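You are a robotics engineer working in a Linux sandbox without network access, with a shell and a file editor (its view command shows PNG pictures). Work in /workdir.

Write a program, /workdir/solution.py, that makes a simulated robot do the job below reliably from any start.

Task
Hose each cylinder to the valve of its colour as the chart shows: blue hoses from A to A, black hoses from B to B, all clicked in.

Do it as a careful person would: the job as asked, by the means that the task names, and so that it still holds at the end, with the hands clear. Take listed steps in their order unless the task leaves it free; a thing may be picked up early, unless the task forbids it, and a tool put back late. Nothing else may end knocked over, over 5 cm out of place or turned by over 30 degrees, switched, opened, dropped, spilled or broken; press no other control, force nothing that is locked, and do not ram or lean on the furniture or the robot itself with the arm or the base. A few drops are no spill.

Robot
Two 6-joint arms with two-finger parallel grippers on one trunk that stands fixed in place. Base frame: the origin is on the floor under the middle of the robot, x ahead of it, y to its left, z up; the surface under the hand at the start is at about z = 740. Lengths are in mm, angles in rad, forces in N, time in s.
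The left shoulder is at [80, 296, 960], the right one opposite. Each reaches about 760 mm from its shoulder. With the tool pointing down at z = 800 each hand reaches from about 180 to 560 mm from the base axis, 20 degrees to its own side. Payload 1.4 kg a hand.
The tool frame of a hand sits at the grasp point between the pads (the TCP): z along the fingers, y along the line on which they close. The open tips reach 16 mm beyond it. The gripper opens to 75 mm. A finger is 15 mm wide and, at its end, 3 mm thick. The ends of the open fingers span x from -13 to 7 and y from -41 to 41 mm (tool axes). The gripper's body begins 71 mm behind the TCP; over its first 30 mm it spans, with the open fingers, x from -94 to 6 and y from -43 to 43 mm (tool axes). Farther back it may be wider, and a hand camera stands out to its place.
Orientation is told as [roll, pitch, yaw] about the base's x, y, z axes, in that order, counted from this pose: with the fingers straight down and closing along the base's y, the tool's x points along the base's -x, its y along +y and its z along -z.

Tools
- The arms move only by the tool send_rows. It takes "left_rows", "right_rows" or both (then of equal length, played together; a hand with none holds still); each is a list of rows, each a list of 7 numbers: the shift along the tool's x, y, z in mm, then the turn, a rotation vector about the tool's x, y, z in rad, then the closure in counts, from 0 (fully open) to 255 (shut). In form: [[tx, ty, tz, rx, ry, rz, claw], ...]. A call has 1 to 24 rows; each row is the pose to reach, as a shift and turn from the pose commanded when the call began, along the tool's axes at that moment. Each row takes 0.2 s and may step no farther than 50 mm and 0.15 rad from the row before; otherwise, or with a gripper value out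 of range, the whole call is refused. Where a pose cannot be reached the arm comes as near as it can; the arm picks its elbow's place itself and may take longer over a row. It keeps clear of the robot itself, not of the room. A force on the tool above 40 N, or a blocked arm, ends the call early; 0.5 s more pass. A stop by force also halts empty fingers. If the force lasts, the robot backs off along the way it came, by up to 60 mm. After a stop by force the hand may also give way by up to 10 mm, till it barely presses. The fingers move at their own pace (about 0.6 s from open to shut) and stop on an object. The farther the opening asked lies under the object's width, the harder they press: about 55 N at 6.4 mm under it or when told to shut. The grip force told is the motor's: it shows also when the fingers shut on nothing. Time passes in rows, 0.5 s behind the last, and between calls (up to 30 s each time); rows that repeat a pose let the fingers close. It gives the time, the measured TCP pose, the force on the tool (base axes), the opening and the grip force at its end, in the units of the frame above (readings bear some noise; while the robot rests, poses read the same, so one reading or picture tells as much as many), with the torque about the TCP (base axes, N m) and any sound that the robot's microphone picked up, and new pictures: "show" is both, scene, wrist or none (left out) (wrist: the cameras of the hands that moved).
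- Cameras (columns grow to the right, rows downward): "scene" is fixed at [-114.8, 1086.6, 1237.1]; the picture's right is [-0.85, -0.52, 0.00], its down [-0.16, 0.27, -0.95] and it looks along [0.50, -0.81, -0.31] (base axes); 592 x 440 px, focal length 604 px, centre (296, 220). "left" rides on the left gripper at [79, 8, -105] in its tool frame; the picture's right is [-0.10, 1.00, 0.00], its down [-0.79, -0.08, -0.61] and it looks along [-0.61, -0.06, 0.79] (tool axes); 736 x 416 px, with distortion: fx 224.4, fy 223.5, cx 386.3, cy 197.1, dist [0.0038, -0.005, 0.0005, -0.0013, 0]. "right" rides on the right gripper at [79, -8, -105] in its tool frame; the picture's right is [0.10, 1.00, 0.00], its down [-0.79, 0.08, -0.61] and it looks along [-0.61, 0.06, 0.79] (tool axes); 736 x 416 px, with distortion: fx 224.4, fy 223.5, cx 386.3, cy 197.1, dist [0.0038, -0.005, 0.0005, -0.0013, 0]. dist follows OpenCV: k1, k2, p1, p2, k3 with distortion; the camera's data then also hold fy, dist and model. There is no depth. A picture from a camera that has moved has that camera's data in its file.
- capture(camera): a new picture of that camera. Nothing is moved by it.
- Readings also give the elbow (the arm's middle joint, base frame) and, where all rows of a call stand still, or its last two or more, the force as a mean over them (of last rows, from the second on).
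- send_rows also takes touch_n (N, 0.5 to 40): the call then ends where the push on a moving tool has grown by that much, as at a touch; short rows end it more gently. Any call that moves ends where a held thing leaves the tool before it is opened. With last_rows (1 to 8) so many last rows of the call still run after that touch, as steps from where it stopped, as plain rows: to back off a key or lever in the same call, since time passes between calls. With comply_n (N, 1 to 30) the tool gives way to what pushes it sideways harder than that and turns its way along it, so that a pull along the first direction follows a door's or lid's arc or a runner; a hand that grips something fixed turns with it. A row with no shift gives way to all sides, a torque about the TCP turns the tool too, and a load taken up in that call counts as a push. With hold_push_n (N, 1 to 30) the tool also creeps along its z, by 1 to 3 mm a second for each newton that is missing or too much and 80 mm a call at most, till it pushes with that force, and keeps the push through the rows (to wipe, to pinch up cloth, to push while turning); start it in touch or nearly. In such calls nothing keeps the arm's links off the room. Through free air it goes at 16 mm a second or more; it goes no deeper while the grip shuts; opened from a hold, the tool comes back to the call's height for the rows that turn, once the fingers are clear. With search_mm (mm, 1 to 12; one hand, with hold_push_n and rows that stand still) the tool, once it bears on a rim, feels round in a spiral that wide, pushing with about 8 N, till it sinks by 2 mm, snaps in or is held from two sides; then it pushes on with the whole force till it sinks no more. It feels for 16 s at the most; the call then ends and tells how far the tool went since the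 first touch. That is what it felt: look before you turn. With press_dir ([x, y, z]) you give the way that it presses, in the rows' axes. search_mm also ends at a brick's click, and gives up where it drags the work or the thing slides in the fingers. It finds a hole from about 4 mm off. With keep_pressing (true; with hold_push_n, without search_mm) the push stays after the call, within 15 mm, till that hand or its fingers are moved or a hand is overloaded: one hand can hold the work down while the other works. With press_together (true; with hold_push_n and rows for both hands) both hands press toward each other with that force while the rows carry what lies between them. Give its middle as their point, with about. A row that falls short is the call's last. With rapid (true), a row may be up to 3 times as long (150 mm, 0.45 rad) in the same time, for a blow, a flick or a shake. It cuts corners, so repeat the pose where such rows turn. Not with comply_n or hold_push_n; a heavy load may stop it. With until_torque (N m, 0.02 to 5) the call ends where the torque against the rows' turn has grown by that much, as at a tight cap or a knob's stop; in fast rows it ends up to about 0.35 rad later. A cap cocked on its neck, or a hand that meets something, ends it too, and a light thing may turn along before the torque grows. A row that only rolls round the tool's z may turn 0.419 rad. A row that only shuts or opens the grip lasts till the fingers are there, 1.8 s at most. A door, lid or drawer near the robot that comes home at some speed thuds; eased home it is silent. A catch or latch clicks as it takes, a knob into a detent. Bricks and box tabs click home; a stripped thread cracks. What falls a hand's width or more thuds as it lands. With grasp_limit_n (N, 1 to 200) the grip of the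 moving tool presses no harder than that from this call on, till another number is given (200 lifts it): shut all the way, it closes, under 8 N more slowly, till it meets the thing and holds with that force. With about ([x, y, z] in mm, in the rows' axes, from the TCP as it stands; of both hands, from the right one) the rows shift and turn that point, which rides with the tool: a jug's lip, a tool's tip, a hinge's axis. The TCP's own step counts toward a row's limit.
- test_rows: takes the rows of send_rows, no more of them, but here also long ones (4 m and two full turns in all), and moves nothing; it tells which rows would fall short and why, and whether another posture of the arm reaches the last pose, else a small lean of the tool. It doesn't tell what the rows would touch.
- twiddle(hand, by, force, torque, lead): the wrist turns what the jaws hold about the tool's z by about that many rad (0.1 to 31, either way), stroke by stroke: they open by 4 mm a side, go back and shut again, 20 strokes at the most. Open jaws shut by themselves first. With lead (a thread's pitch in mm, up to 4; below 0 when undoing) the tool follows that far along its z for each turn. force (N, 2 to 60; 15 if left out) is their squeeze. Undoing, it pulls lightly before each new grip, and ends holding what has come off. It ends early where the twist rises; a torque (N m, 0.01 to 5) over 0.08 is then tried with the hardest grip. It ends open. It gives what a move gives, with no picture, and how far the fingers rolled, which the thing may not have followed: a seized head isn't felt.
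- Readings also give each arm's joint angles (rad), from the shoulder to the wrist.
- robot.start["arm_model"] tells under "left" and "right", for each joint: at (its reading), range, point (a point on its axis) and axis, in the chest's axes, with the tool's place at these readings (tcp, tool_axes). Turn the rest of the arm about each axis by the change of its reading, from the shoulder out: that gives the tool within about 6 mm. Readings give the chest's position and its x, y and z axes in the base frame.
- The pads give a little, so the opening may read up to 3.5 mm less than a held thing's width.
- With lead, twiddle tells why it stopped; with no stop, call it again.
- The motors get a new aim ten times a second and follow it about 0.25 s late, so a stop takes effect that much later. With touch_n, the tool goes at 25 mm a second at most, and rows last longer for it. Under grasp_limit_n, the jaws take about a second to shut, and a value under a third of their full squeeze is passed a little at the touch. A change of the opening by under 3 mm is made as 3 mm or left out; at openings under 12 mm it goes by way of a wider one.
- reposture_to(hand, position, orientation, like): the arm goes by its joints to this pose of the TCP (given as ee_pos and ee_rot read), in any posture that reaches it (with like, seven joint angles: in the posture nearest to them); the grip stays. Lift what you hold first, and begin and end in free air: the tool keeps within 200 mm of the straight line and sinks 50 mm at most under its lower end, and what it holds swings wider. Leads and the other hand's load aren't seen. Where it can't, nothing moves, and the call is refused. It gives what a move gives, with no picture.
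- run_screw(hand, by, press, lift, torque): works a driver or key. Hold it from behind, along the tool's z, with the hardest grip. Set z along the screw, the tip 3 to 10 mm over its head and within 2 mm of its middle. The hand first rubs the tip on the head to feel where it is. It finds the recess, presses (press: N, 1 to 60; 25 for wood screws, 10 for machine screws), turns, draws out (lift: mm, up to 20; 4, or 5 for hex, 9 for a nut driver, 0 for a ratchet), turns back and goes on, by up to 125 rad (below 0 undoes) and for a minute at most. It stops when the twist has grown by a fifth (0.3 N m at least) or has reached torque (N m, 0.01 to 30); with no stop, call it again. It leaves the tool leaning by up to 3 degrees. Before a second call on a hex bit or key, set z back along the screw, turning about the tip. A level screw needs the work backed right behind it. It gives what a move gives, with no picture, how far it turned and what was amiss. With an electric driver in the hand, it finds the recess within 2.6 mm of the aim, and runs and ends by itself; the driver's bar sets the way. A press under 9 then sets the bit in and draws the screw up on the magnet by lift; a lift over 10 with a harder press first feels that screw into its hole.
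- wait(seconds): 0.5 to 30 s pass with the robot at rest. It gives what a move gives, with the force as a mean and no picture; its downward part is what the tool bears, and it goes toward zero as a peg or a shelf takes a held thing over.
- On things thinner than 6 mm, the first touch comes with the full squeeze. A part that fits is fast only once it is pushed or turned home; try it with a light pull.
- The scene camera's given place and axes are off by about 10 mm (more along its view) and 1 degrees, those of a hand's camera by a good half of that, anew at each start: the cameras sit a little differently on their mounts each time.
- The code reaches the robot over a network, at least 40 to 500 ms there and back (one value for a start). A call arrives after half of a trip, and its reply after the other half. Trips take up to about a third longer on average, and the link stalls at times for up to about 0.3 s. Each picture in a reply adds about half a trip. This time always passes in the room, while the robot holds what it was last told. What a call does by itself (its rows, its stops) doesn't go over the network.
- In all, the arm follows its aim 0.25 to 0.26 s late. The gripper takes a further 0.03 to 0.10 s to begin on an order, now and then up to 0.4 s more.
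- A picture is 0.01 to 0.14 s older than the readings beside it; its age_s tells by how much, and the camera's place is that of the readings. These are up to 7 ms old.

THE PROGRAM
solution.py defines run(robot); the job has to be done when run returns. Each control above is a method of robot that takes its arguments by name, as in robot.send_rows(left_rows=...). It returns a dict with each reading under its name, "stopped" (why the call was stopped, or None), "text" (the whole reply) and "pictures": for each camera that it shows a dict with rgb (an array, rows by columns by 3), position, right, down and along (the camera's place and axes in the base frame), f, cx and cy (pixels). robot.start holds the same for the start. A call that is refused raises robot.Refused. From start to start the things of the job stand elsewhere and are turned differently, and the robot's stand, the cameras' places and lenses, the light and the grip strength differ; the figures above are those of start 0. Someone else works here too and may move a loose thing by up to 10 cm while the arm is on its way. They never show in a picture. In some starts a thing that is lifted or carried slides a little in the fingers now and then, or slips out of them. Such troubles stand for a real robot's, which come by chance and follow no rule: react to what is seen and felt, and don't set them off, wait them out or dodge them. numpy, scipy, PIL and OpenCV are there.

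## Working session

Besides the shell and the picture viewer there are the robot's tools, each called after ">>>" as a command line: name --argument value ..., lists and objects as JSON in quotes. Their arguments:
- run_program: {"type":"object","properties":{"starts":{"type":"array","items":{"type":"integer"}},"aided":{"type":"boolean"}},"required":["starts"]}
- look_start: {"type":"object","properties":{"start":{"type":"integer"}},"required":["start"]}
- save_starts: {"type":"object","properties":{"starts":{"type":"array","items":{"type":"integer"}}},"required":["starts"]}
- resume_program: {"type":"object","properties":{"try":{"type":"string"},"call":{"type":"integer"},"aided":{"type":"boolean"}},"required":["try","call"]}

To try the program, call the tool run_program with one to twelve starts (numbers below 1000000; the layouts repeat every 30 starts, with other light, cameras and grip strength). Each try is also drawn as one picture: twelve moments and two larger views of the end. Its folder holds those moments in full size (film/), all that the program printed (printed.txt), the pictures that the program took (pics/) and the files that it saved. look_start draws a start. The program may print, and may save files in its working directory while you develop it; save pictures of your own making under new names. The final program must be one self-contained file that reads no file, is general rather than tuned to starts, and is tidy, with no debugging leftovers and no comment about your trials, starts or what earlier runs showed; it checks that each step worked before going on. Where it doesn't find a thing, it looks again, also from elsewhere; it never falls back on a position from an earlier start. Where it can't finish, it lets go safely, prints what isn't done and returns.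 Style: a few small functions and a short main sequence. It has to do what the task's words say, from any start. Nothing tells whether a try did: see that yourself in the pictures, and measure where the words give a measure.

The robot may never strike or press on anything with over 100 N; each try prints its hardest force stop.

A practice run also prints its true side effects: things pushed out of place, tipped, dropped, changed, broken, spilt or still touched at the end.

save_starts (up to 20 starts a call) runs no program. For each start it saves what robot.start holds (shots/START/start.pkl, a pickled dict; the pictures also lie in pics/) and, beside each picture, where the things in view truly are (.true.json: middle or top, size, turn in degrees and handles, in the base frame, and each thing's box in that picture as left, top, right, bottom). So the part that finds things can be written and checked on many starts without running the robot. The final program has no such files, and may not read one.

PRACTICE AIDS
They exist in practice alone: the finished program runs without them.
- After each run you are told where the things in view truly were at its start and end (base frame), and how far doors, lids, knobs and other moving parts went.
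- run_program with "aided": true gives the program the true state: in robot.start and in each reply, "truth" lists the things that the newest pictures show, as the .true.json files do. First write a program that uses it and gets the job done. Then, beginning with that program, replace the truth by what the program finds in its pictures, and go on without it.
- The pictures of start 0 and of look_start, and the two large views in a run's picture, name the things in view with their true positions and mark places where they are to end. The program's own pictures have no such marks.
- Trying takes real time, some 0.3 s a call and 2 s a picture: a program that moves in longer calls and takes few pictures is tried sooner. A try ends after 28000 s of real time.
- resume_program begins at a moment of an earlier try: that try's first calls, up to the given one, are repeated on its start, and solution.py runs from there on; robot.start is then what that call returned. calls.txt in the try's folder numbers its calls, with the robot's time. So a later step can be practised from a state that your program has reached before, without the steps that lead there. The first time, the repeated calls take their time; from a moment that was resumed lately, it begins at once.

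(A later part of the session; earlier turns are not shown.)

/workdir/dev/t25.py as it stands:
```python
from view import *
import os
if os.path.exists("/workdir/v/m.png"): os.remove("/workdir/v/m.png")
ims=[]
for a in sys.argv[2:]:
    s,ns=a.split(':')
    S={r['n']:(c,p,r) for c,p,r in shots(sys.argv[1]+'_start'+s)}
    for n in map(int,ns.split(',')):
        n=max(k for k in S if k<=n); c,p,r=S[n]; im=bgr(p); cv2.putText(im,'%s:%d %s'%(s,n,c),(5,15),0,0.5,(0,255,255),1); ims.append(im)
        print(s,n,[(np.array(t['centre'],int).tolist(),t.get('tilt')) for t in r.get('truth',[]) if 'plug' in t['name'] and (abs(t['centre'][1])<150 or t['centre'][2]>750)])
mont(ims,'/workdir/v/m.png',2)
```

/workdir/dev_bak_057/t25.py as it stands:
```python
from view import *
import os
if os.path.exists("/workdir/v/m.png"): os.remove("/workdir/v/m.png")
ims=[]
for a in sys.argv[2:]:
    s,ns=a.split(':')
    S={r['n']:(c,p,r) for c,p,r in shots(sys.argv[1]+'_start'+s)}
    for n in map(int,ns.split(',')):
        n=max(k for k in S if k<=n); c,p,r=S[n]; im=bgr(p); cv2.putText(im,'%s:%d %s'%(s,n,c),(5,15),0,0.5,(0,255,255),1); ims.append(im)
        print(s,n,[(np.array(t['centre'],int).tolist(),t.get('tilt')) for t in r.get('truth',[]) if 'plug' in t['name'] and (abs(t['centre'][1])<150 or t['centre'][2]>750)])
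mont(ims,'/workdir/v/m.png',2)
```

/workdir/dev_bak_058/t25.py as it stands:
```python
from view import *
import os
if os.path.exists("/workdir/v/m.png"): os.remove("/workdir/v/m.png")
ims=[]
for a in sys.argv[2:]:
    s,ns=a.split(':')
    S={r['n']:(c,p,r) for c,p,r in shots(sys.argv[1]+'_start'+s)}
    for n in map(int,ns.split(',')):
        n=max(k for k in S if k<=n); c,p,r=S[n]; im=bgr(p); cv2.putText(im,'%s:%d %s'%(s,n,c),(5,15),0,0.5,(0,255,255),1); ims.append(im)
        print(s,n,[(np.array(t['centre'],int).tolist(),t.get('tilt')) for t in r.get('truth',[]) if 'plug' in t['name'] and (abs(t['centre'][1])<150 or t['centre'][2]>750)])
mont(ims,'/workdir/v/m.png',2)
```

```bash
cd /workdir/dev; for a in "187 330 400" "202 886 945" "196 530 615"; do set -- $a; W=260 ./n.sh 057_start$1 $2 $3 | grep -v '>>' | cut -c1-230; grep -A1 'standing' ../runs/057_start$1/notes.txt | grep '   T' | awk -v a=$2 -v b=$3 '{n=substr($1,2)+0; if(n>=a&&n<=b) print}' | cut -c1-60,150-400 >/dev/null; echo; done; cat n.sh; python3 t25.py 057 187:343,346,371 202:900,902,923 196:552,555,580; python3 - <<'EOF'
import cv2
im=cv2.imread('/workdir/v/m.png'); print(im.shape); cv2.imwrite('/workdir/v/m.png',cv2.resize(im,None,fx=0.8,fy=0.8,interpolation=cv2.INTER_AREA))
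EOF
```

```text
[330 546s] MISHAP a plug did not go into its port
[341 570s] standing [(0.97, [260.0, -13.0, 741.0]), (0.71, [284.0, -7.0, 741.0])]
[341 570s] lifted 0.51
[348 583s] take right [262.8 -11 740.1] axis [-0.093 -0.185 -0.978] miss [2.09 1.46 0.89 -0 0.01 0 ] 0.0 0.0
[350 586s] MISHAP the fingers missed the free plug
[363 615s] standing [(0.96, [236.0, 19.0, 741.0]), (0.69, [265.0, 16.0, 741.0])]
[363 615s] lifted 0.94
[373 631s] take right [237.9 14.5 740.4] axis [-0.354 -0.193 -0.915] miss [0.89 1.66 0.15 -0 0 0 ] -0.02 0.0
[375 635s] MISHAP the fingers missed the free plug
[388 663s] standing [(0.93, [219.0, 37.0, 741.0]), (0.75, [234.0, 45.0, 741.0])]
[388 663s] lifted 0.07
[388 663s] MISHAP the free plug was not seen standing
[395 685s] stay left
[396 686s] stay right
[396 686s] MISHAP a move was stopped: stopped in row 6 (left hand): the force on the tool passed its limit at 40 N (the readings are from after the stop); the commanded pose is now the measured one

[886 1096s] MISHAP a plug did not go into its port
[897 1120s] standing [(0.85, [280.0, 43.0, 741.0]), (0.67, [256.0, 31.0, 741.0])]
[897 1120s] lifted 1.92
[904 1135s] take left [277.1 38.2 739.9] axis [0.097 0.183 -0.978] miss [-0.36 0.75 0.58 -0 0 -0 ] 0.0 0.0
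[906 1138s] MISHAP the fingers missed the free plug
[919 1166s] standing [(0.65, [279.0, 49.0, 741.0])]
[919 1166s] lifted 6.36
[925 1175s] take left [271.9 50.6 740.1] axis [0.324 0.189 -0.927] miss [-0.5 0.72 0.39 -0 0 0 ] 0.05 3.4
[927 1178s] MISHAP the fingers missed the free plug
[940 1206s] standing []
[940 1206s] MISHAP the free plug was not seen standing

[533 917s] pick left [240 379 747] clutter 12 0 miss [-0.4 0.1 -3.3] 13.7 [-0.3 0.3 0.9]
[547 956s] standing [(0.96, [224.0, -0.0, 741.0]), (0.68, [239.0, 11.0, 741.0])]
[547 956s] lifted 0.74
[552 966s] stay right
[554 968s] stay right
[556 970s] stay right
[557 972s] take right [222.4 1.5 740.4] axis [0.112 -0.187 -0.976] miss [3.4 -0.53 -7.83 0 -0 -0 ] 0.08 0.0
[559 976s] MISHAP the fingers missed the free plug
[572 1006s] standing [(0.96, [224.0, -0.0, 741.0]), (0.72, [239.0, 11.0, 741.0])]
[572 1006s] lifted 0.29
[577 1015s] stay right
[579 1017s] stay right
[581 1020s] stay right
[582 1021s] take right [222.1 2.4 740.3] axis [0.109 -0.187 -0.976] miss [5.07 0.44 -12.67 -0 -0.01 0 ] 0.08 0.0
[584 1025s] MISHAP the fingers missed the free plug
[597 1055s] standing [(0.95, [224.0, 2.0, 741.0]), (0.63, [239.0, 13.0, 741.0])]
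[597 1055s] lifted 1.01
[602 1065s] stay right
[604 1068s] stay right
[606 1070s] stay right
[607 1071s] take right [222.7 3.2 740.5] axis [0.138 -0.184 -0.973] miss [5.01 -0.78 -9.65 -0 -0 0 ] 0.08 0.0
[609 1075s] MISHAP the fingers missed the free plug

#!/bin/bash
# n.sh RUN_startS [from to] : compact notes
grep -v '  plug \[\|   T \|colours\|plan \|STEP\|heard' /workdir/runs/$1/notes.txt | awk -v a=${2:-0} -v b=${3:-99999} '{n=substr($1,2)+0} n>=a && n<=b' | sed -E 's/ +/ /g; s/\[ /[/g; s/\.\]/]/g; s/\. / /g' | awk '/ drag /{n=split($0,p,"]"); s=p[1] "]" p[2] "]"; if(n>5) s=s " .." (n-5) ".."; for(i=(n>5?n-2:3);i<n;i++) s=s p[i] "]"; print s p[n]; next} {print}' | cut -c1-${W:-170}
187 341 [([261, -9, 759], 9), ([206, 36, 787], 1), ([554, 148, 746], 90), ([456, 42, 788], 4), ([400, -139, 788], 4)]
187 341 [([261, -9, 759], 9), ([206, 36, 787], 1), ([554, 148, 746], 90), ([456, 42, 788], 4), ([400, -139, 788], 4)]
187 363 [([243, 22, 757], 25), ([209, 33, 790], 0), ([554, 148, 746], 90), ([456, 42, 788], 4), ([400, -139, 788], 4)]
202 897 [([506, 194, 787], 2), ([450, 55, 787], 1), ([395, 194, 788], 3), ([506, 56, 788], 4), ([450, -39, 788], 4), ([506, 142, 787], 3), ([394, -39, 788], 4), ([450, 142, 788], 3)]
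202 897 [([506, 194, 787], 2), ([450, 55, 787], 1), ([395, 194, 788], 3), ([506, 56, 788], 4), ([450, -39, 788], 4), ([506, 142, 787], 3), ([394, -39, 788], 4), ([450, 142, 788], 3)]
202 919 [([506, 194, 787], 2), ([450, 55, 787], 1), ([395, 194, 788], 3), ([506, 56, 788], 4), ([450, -39, 788], 4), ([506, 142, 787], 3), ([394, -39, 788], 4), ([450, 142, 788], 3)]
196 547 [([279, 46, 792], 2), ([209, 11, 758], 12), ([456, 194, 788], 3), ([400, 55, 787], 1), ([400, 143, 787], 1), ([344, -39, 788], 4), ([400, -39, 788], 4), ([456, 142, 788], 3)]
196 547 [([279, 46, 792], 2), ([209, 11, 758], 12), ([456, 194, 788], 3), ([400, 55, 787], 1), ([400, 143, 787], 1), ([344, -39, 788], 4), ([400, -39, 788], 4), ([456, 142, 788], 3)]
196 572 [([278, 46, 791], 2), ([209, 12, 758], 13), ([456, 194, 788], 3), ([400, 55, 787], 1), ([400, 143, 787], 1), ([344, -39, 788], 4), ([400, -39, 788], 4), ([456, 142, 788], 3)]
(2080, 1472, 3)
```

View /workdir/v/m.png

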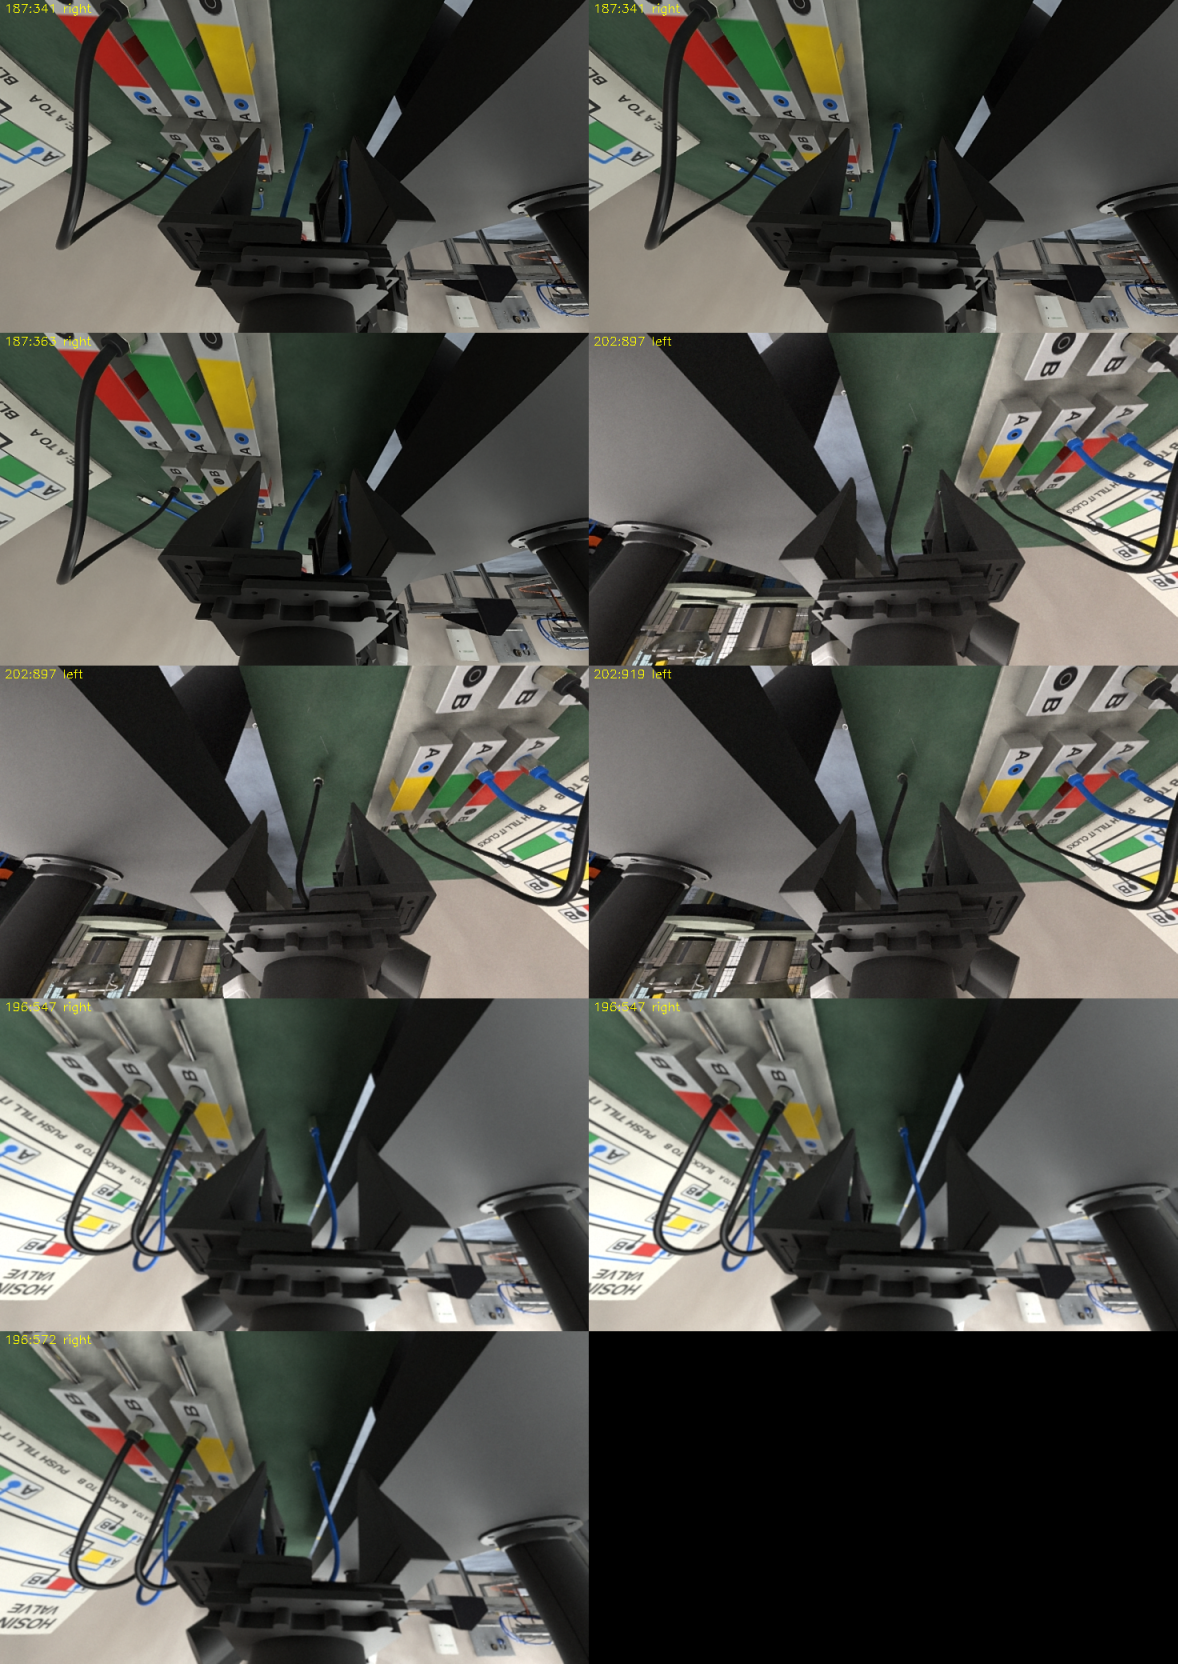

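```bash
cd /workdir/dev; cat view.py | head -50; cat ../runs/058_start306/pics/005_left.json; cat model.py | cut -c1-300
```

```text
import pickle, cv2, numpy as np, sys, glob
sys.path.insert(0,'/workdir')
from mont import mont
np.set_printoptions(precision=3, suppress=True, linewidth=220)
def load(d):
    L=pickle.load(open(f'/workdir/runs/{d}/log.pkl','rb'))
    for r in L:
        for p in r.get('pictures',{}).values():
            if p['rgb'].ndim!=3: p['rgb']=cv2.imdecode(p['rgb'],1)
    return L
def shots(d):
    out=[]
    for r in load(d):
        for c,p in r.get('pictures',{}).items():
            out.append((c,p,r))
    return out
def bgr(p): return np.ascontiguousarray(p['rgb'][:,:,::-1])
def dbg(*a): print(*a)
def keep(*a,**k): pass
class Rb: pass
def offline_arms(G,L,st):
    rb=Rb(); rb.start=dict(L[0]); rb.start['pictures']={s:dict(right=[1,0,0],down=[0,1,0],along=[0,0,1],position=[0,0,0]) for s in('left','right')}
    arms=[G['Arm'](rb,s) for s in('left','right')]
    for a,e,m,q in zip(arms,st['err'],st['mount'],st['q']): a.error=e; a.mount=m; a.q=q
    arms[0].other,arms[1].other=arms[1],arms[0]
    return arms
def crop(rgb,c,w,h,k=2):
    M=np.array([[k,0,-k*(c[0]-w/2)],[0,k,-k*(c[1]-h/2)]],float)
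    return cv2.warpAffine(np.ascontiguousarray(np.uint8(np.clip(rgb,0,255))[...,::-1]),M,(int(w*k),int(h*k)),flags=cv2.INTER_CUBIC)
{"position": [291.3, 109.2, 1066.2], "right": [0.0936, 0.9956, 0.0008], "down": [0.7869, -0.0745, 0.6126], "along": [0.6099, -0.0567, -0.7905], "f": 224.4, "cx": 386.3, "cy": 197.1, "fy": 223.5, "dist": [0.0038, -0.005, 0.0005, -0.0013, 0], "model": "radial", "age_s": 0.031}MODEL={'left': {'at': [-0.68434, 0.07941, 0.0, 1.57272, 1.47568, 1.58458, -0.68138], 'range': [[-2.58309, 3.01942], [-1.53589, 2.05949], [0.0, 0.0], [0.03491, 3.05433], [-1.53589, 1.53589], [0.03491, 3.10669], [-2.05949, 2.05949]], 'point': [[60.0, 300.0, -40.9], [75.5, 312.6, 0.0], [75.5, 312.6, 0.
```

>>> save_starts --starts '[306,307]'

```text
shots/306: start.pkl, pics/000_scene.true.json, pics/000_right.true.json, pics/000_left.true.json
shots/307: start.pkl, pics/000_scene.true.json, pics/000_right.true.json, pics/000_left.true.json
```

```bash
cd /workdir/dev; wc -l a_geom.py b_kin.py c_arm.py d_plate.py e_plugs.py f_fetch.py g_take.py h_insert.py i_main.py; cat i_main.py; cat h_insert.py
```

```text
  144 a_geom.py
   47 b_kin.py
  214 c_arm.py
  226 d_plate.py
  141 e_plugs.py
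  239 f_fetch.py
  101 g_take.py
  294 h_insert.py
   94 i_main.py
 1500 total


# ---------------------------------------------------------------- the job

def attempt(step, *arguments):
    """Runs a step that may fail; tells the mishap, if there was one."""
    try:
        step(*arguments)
    except Mishap as mishap:
        pass  # print
        dbg('MISHAP', mishap)
        return mishap
    return None


def rise(arm, plate):
    """Lifts a hand clear of the hoses; it keeps a plug that it holds well, and nothing else."""
    if not arm.grip and arm.claw > 200:
        arm.open(25)
    z = plate.place[2] + (250 if arm.grip and arm.tool[0, 3] > plate.place[0] - 80 else 170)
    if arm.tool[2, 3] < z - 30:
        arm.move(arm.near(raised(arm.tool, z), plate.solid, 0), step=25)


def regrip(holder, plate, colour, misses):
    """Gets the free plug into the other hand; where that keeps failing, the hose is laid down to be picked anew."""
    park(holder.other, plate)
    if misses > 3:
        return put_down(holder, plate)
    take(holder.other, plate, colour, stand(holder, plate))


def connect(plate, hose, stances):
    """Fits one hose, going on from whatever the hands hold after a mishap."""
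    colour, tried, misses, searches = colour_of(hose), [], 0, 0
    for _ in range(30):
        holders = [arm for arm in plate.arms if arm.grip]
        misses = misses + 1 if len(holders) == 1 else 0
        keep('step', st=state(plate)); dbg('STEP', hose, colour, [a.side for a in holders]) #dbg
        if len(holders) == 2:
            mishap = attempt(plug_in, plate, hose, stances)
        elif holders:
            mishap = attempt(regrip, holders[0], plate, colour, misses)
        else:
            mishap = attempt(fetch, plate, colour, tried)
        for arm in plate.arms if mishap else ():
            attempt(rise, arm, plate)
        searches += isinstance(mishap, NoHose)
        if hose in plate.hoses or searches > 1:
            return
        if robot_time() > TLIMIT: raise TimeoutError #dbg
    for arm in plate.arms:
        if arm.grip and (arm.other.grip or attempt(put_down, arm, plate)):
            attempt(let_go, arm)


def colour_of(hose):
    return "blue" if PORT_IS_A[hose[0]] else "black"


def open_ports(plate):
    """The ports that a last look from both sides shows empty."""
    empty = set()
    for arm in plate.arms:
        attempt(park, arm.other, plate)
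        T = aim(apply(plate.T, [0, arm.sign * 150, 200]), -arm.sign * np.pi / 2, 0.2)
        attempt(lambda: arm.travel(arm.near(T, plate.boxes), plate.boxes))
        view = arm.view()
        empty.update(trace_ports(view, inv(plate.T) @ view.T, 6.0)[0])
    return empty


def run(robot):
    try:
        plate = learn_plate(make_arms(robot))
        steps = plan(plate, plate.wanted())
    except Mishap as mishap:
        print("Not done: no hose is fitted, as", mishap)
        return
    keep('cal', st=state(plate)); dbg('plate', plate.place, plate.rms, len(plate.sightings)) #dbg
    finish(plate, steps)


def finish(plate, steps):
    for hose, stances in steps:
        connect(plate, hose, stances)
        dbg('DONE', hose, hose in plate.hoses)
    empty = open_ports(plate)
    dbg('NOTE empty', *empty)
    for arm in plate.arms:
        attempt(park, arm, plate)
    for hose, _ in steps:
        if hose not in plate.hoses or empty.intersection(hose):
            print("Not done: the", colour_of(hose), "hose of the", ("near", "middle", "far")[hose[0] // 4], "valve")


# ---------------------------------------------------------------- plugging in

GRIPPER = np.array([[[-94, -43, -190], [6, 43, -58]], [[-45, -18, -58], [7, 18, 16]], [[6, -15, -135], [105, 15, -100]]])
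BLOCKS = np.array([[x, 20, 16, 165] for x in (-56, 0, 56)])  # middles and half sizes of the rows on the plate
STRAIGHT_ELBOW = -1.02  # beyond this the arm neither yields nor feels well
# Where a plug may come down, counted from its port, so that the hand then pushes fitted hoses aside rather than down.
DESCENTS = np.array([[0, 0, 0], [-45, 0, 0], [-30, 30, 0], [-30, -30, 0], [0, 32, 0], [0, -32, 0]])


def at_port(port, yaw):
    return shift(PORTS[port]) @ turn(2, yaw)


def holding_at(grip, tilt, offset):
    """The tool's pose (port frame) that has the plug's tip at an offset, the plug tilted with its top forward."""
    T = aim([0, 0, 0], 0, grip.slant - tilt)
    return shift(offset - (T @ grip.plug)[..., :3, 3]) @ T


class Plugging:
    """An arm that brings its plug to a port; offsets count from the port, with x pointing away from the hand."""

    def __init__(self, arm, plate, port, yaw, lean, *descent):
        self.arm, self.port, self.on_plate, self.descent = arm, port, at_port(port, yaw), np.array(descent)
        self.frame, self.tilt, self.upright = plate.T @ self.on_plate, arm.grip.slant - lean, 0.012
        self.lead, self.landed, self.clicked = np.zeros(6), 0.0, False

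    @property
    def plug(self):
        return self.arm.tool @ self.arm.grip.plug

    @property
    def tip(self):
        return (inv(self.frame) @ self.plug)[:3, 3]

    @property
    def sunk(self):
        """How far the tip is below where it touched down."""
        return self.landed - self.plug[2, 3]

    def pose(self, tilt, offset):
        return self.frame @ holding_at(self.arm.grip, tilt, offset)

    def aims(self, tilt, offset, force=(0, 0, 0)):
        return self.arm.aims(self.pose(tilt, offset), self.arm.grip.plug, self.frame[:3, :3] @ force) + self.lead

    def play(self, aims):
        drive({self.arm: list(frames(self.arm.base, np.array(aims))[-1])}, pressing=True)
        text = self.arm.reply["text"]
        self.clicked = (self.clicked or "snap" in text) and not re.search(r"\bpop\b", text)

    def ease(self, goal, rows=3, shake=0):
        """Goes to these aims, and shakes the joints there with so many strokes."""
        start = joints(self.arm.base, self.arm.command)
        rows = max(rows, int(norm(goal - start) / 0.06) + 1)
        self.play([*np.linspace(start, goal, rows + 1)[1:], *shaken(goal, shake)])

    def look(self):
        """Corrects where the port is taken to be, and the plug in the fingers."""
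        view = self.arm.view()
        self.arm.grip.check(self.arm, view)
        T = self.on_plate @ inv(self.frame) @ view.T
        for reach in (8.0, 3.0):
            ports, pixels = trace_ports(view, T, reach, half_hidden=self.port)
            if len(ports):
                T = camera_from_ports(view, T, ports, pixels, 2, 0.015)
        self.frame = view.T @ inv(T) @ self.on_plate
        self.ports=ports; keep('hover', side=self.arm.side, frame=self.frame, T=view.T, plug=self.plug) #dbg

    def land(self, aside, press):
        """Sets the tilted nipple down beyond the hole; the joints get a lead against hoses that push the hand off."""
        over = np.array([11, aside, 7])
        log = [] #dbg
        for _ in range(4):
            self.ease(self.aims(self.tilt, over), 2, 2)
            self.look()
            log.append(self.tip.round(1)) #dbg
            if norm(self.tip - over) < 4.5:
                break
            if not self.arm.reply["stopped"]:
                self.lead = np.clip(self.lead + 0.8 * (self.aims(self.tilt, over) - self.lead - self.arm.q), -0.08, 0.08)
        self.ease(self.aims(self.tilt, over * [1, 1, 0], -UP))
        self.ease(self.aims(self.tilt, over * [1, 1, 0], -press * UP), 2)
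        self.look()
        self.landed = self.plug[2, 3]
        dbg('land', self.arm.side, *log, self.lead.round(2), self.arm.grip.quality, self.arm.width, len(self.ports), '' if self.port in self.ports else 'PORT NOT SEEN')

    def seat(self, aside, press):
        """Draws the nipple back over the port till it drops in, and rights it there; tells whether it sank."""
        top, least, sideways, stalls = self.tip[2], 2 + press / 4, 0.0, 0
        pull, hole = least, np.clip(-2.4 * (top + 0.85), -5, 3)  # the landing's height tells the error along the line of sight
        log = ['hole %.1f' % hole, str(self.tip.round(1))] #dbg
        for _ in range(22):
            last = self.tip
            way = unit([-max(last[0] - hole, 3), 1.2 * (aside - last[1]), 0])
            self.ease(self.aims(self.tilt, last + 1.5 * way, pull * way + [0, sideways, -press]), 1)
            self.look()
            left, moved = self.tip[0] - hole, (self.tip - last) @ way
            log.append('%.1f:%s%s' % (pull, self.tip.round(1), '' if self.port in self.ports else '?')) #dbg
            stalls = stalls + 1 if moved < 0.5 else 0
            pull += 0.5 * (moved < 1.5)
            sideways += 0.25 * np.clip(aside - self.tip[1], -2, 2) * (moved < 1.5)
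            dipped = stalls and left < 4.5 and self.tip[2] < top - 0.7
            if dipped or stalls > 1 and left < 2.5 and pull > least + 1.2 or left < -7 or pull > 10:
                break
        if -7 < left < 5:
            self.ease(self.aims(self.tilt, self.tip - UP, pull / 2 * way - 9 * UP), 1)
            self.ease(self.aims(self.upright, self.tip - 2 * UP, -9 * UP), 5, 4)
            if 1 < self.sunk < 3:
                self.pulse(self.upright, 17)
        dbg('drag', self.arm.side, round(np.degrees(self.arm.grip.slant)), *log, 'press %.1f side %.1f upright %.1f' % (press, sideways, self.sunk))
        return self.sunk > 2.5 and norm(self.tip[:2] - [hole, 0]) < 7

    def find_hole(self):
        for aside, press in ((0, 4), (0, 6), (1.2, 5), (-1.2, 5), (0, 7)):
            self.land(aside, press)
            if not -4.7 < self.tip[2] < 4.5:  # the plug does not sit in the fingers as it is taken to
                dbg('MISHAP landed at', self.tip)
                break
            if self.seat(aside, press):
                return True
            self.lift()
        return False

    def pulse(self, tilt, peak):
        """Pushes the seated plug, as hard as the arm's aims have room for; near the trunk a little outward as well."""
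        rows = []
        self.peak = (0, 0) #dbg
        for push in np.minimum([12, 16, 19, 22, peak - 1, peak, 20, 14, 8], peak):
            aims = np.array([self.aims(tilt, self.tip - 2 * UP, out * self.frame[0, :3] - push * UP) for out in range(7)])
            free = self.arm.room(frames(self.arm.base, aims)[-1]) > -2
            if free.any() or push < 15:
                rows.append(aims[free.argmax()])
                self.peak = max(self.peak, (int(push), int(free.argmax()))) #dbg
        self.play(rows)

    def snap(self):
        """Pushes till it clicks; the plug latches only when quite upright, so the tilt follows the way that it sinks."""
        depths, step, seat = {}, 0, self.tip
        while len(depths) < 5 and not self.clicked and (len(depths) < 2 or max(depths.values()) > 4):
            tilt = self.upright + 0.055 * step
            if depths:
                self.ease(self.aims(tilt, self.tip - UP, -8 * UP), 2, 2)
            tip = self.tip #dbg
            self.pulse(tilt, min(25 + len(depths), 28))
            depths[step] = self.sunk
            dbg('pulse', self.arm.side, round(np.degrees(tilt), 1), '%d+%d' % self.peak, tip.round(1), self.tip.round(1), 'sunk %.1f' % self.sunk, self.clicked)
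            if norm((self.tip - seat)[:2]) > 6 or self.sunk > 15:  # it has jumped out, or slid in the fingers
                break
            low, high = min(depths), max(depths)
            step = low - 1 if low > -3 and (depths[low] + 0.5 * low >= depths[high] + 0.5 * high or high > 1) else high + 1
        self.upright = np.clip(self.upright + 0.03 * max(depths, key=depths.get, default=0), -0.05, 0.09)
        return self.clicked

    def push_home(self):
        """Tells whether the seated plug clicked in, at once or after being lifted out and seated anew."""
        if not self.snap():
            self.lift()
            if not (self.find_hole() and self.snap()):
                return False
        self.unload()
        return True

    def unload(self):
        self.ease(self.aims(self.arm.grip.slant - np.arccos(-self.arm.tool[2, 2]), self.tip + 3 * UP))

    def lift(self):
        self.unload()
        for pull in range(6, 22, 2):
            if self.clicked:
                self.play([self.aims(self.upright, self.tip, pull * UP)])
        self.ease(self.aims(0.1, self.tip * [1, 1, 0] + 16 * UP), 3, 2)


def bending(poses, points, sinking):
    """How sharply a hose has to give way to the gripper in each row of poses, whichever way it does so best."""
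    c = apply(inv(poses), points)[..., None, :]
    low, high = c - GRIPPER[:, 0] + 4, GRIPPER[:, 1] + 4 - c
    hit = row, step, point, _ = np.nonzero((np.minimum(low, high) > 0).all(-1))
    T, harms = poses[row, step], np.zeros((5, len(poses)))
    ahead = unit(T[:, :3, 2] * [1, 1, 0])
    trapped = sinking & (((points[point] - T[:, :3, 3]) * ahead).sum(-1) < 10)
    for harm, angle in zip(harms, np.radians([-90, -45, 0, 45, 90])):
        way = np.einsum("ni,nij->nj", apply(turn(2, angle), ahead), T[:, :3, :3])
        escape = (np.where(way > 0, high[hit], low[hit]) / (abs(way) + 1e-6)).min(-1)
        ease = np.where(trapped, 1 + np.cos(angle), 1 - np.cos(angle) / 2)
        np.maximum.at(harm, row, escape * ease * (100 / points[point, 2]) ** 1.5)
    return harms.min(0)


def stances(arm, plate, port, other_port, hoses):
    """Yaws, leans and descents for a hand at a port, and what speaks against each: alone, and with each hose in place."""
    swerve, lean, k = choices(np.radians(np.arange(-40, 111, 5)), np.radians([38, 42, 46]), range(len(DESCENTS)))
    yaw, tilt, descent = arm.sign * (swerve - np.pi / 2), TAKE_SLANT - lean, DESCENTS[k]
    grip = Grip(inv(grasp(np.eye(4), TAKE_SLANT, HELD_DEPTH)), 0)
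    ways = [holding_at(grip, 0 * tilt, [0, 0, -10]), holding_at(grip, tilt, [12, 0, 0])]
    ways += [holding_at(grip, tilt * (170 - z) / 156, descent + z * UP) for z in range(14, 171, 26)]
    poses = at_port(port, yaw)[:, None] @ np.stack(ways, 1)
    other = plate.T @ at_port(other_port, arm.sign * np.pi / 2) @ ways[1][0]
    room = arm.room(plate.T @ poses, plate.solid[2:], other)
    pushing = arm.room(arm.tool_at(arm.aims(plate.T @ poses[:, 0], grip.plug, [5, 0, -22])), (), other)
    camera = apply(poses[:, 0], [[90, 0, -116]])
    over_block = (abs(camera[..., :2] - BLOCKS[:, :2]) < BLOCKS[:, 2:] + 16).all(-1).any(-1)
    stretched = STRAIGHT_ELBOW - arm.joints_for(plate.T @ poses[:, :3])[..., 2].min(1)
    tight = np.maximum([([12, 20, 20] - room[:, :3]).max(1), 1 - room.min(1) / 5, -4 * pushing, 70 * stretched], 0)
    alone = 3000 * over_block + 2 * (tight ** 2).sum(0) + 60 * swerve ** 2 + 100 * ((tilt.max() - tilt) / 0.07) ** 3 + norm(descent)
    return np.c_[yaw, lean, descent], alone, {
        hose: bending(poses[:, :2], arch(hose), False) ** 2
        + np.mean([bending(poses[:, 2:], arch(hose, sway), True) ** 2 for sway in (-35, 0, 35)], 0) for hose in hoses}


def plan(plate, hoses):
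    """Orders the hoses, each with a stance for both hands, so that the hands keep clear of those plugged before."""
    ends = {port: stances(arm, plate, port, other, hoses) for hose in hoses for arm, port, other in zip(plate.arms, hose, hose[::-1])}

    def best(port, before):
        stance, alone, with_hose = ends[port]
        cost = alone + sum(with_hose[hose] for hose in before)
        return cost.min(), *stance[cost.argmin()]

    def steps(order):
        return np.array([[best(port, order[:k]) for port in hose] for k, hose in enumerate(order)])
    order = min(permutations(hoses), key=lambda order: (steps(order)[..., 0] ** 2).sum())
    dbg('plan', *['%d,%d '%h+'/'.join('%d@%d%s%s'%(c,round(np.degrees(y)),'*'*int(t>0.7),'[%d,%d]'%(u,v) if u or v else '') for c,y,t,u,v,_ in x)+' |' for h,x in zip(order,steps(order))])
    return list(zip(order, steps(order)[..., 1:]))


def raised(T, z):
    return shift(max(0, z - T[2, 3]) * UP) @ T


def withdraw(arm, plate, side):
    """Takes a hand out from under the hoses toward a side and up; where one holds it, it tips forward till that slides off."""
    edge, lean = arm.tool @ shift(-94, 0, -85), np.arccos(-arm.tool[2, 2])
    back = -unit(edge[:3, 2] * [1, 1, 0])

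    def tipped(pitch, away, aside):
        return shift(away * back + (6 + away / 2) * UP) @ edge @ turn(1, pitch) @ shift(94, aside, 85)
    arm.creep(tipped(0.2, 5, 0))
    for pitch, away, aside in ((0.2, 10, 45 * side), (lean / 2, 30, 70 * side), (lean, 45, 70 * side),
                               *((lean + 0.4, 45, y) for y in (70 * side, 50, -50))):
        low = arm.near(tipped(pitch, away, aside), plate.solid[2:], 3)
        arm.creep(low)
        if arm.creep(arm.near(raised(low, plate.place[2] + 180), plate.solid)):
            return
        dbg('withdraw', arm.side, '%d/%d' % (np.degrees(pitch), aside))
        arm.other.view(); arm.view() #dbg
    raise Mishap("the " + arm.side + " hand is caught in a hose")


def failing_end(ends):
    """Seats both plugs and then pushes both home; tells the end at which that fails, if any."""
    try:
        return next((end for step in (Plugging.find_hole, Plugging.push_home) for end in ends if not step(end)), None)
    except Mishap:
        dbg('MISHAP a plug slipped out')
        return min(ends, key=lambda end: bool(end.arm.grip))


def carry(arms, poses, step=25):
    drive({arm: arm.line(T, step=step, angle=0.08) for arm, T in zip(arms, poses)})


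def plug_in(plate, hose, stances):
    """Brings both held plugs to their ports and clicks them in; failing that, one hand has the hose in front again."""
    ends = [Plugging(arm, plate, port, *stance) for arm, port, stance in zip(plate.arms, hose, stances)]
    height = 170 if plate.hoses else 50
    front = [shift(0, end.arm.sign * 15, 0) @ raised(end.arm.tool, plate.place[2] + height + 20) for end in ends]
    carry(plate.arms, front)
    carry(plate.arms, [end.pose(0, end.descent + height * UP) for end in ends])
    keep('top', st=state(plate)) #dbg
    for arm in plate.arms:
        arm.grip.check(arm, arm.view())
    dbg('top', *[a.grip.quality for a in plate.arms])
    carry(plate.arms, [end.pose(end.tilt, end.descent + [5, 0, 16]) for end in ends], 20)
    keep('over', st=state(plate)) #dbg
    failed = failing_end(sorted(ends, key=lambda end: end.arm.grip.plug[2, 3]))
    if not failed:
        plate.hoses.append(hose)
    for end in ends:
        if failed and end.arm.grip:
            end.lift()
        else:
            end.arm.grip = None
            end.arm.open(28)
    keep('open', st=state(plate)) #dbg
    for end in sorted(ends[::1 if PORT_IS_A[hose[0]] else -1], key=lambda end: bool(end.arm.grip)):
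        withdraw(end.arm, plate, np.sign(end.descent[1]))
    if failed:
        carry(plate.arms, [raised(T, plate.place[2] + 210) for T in front])
        let_go(failed.arm)
        raise Mishap("a plug did not go into its port")
```

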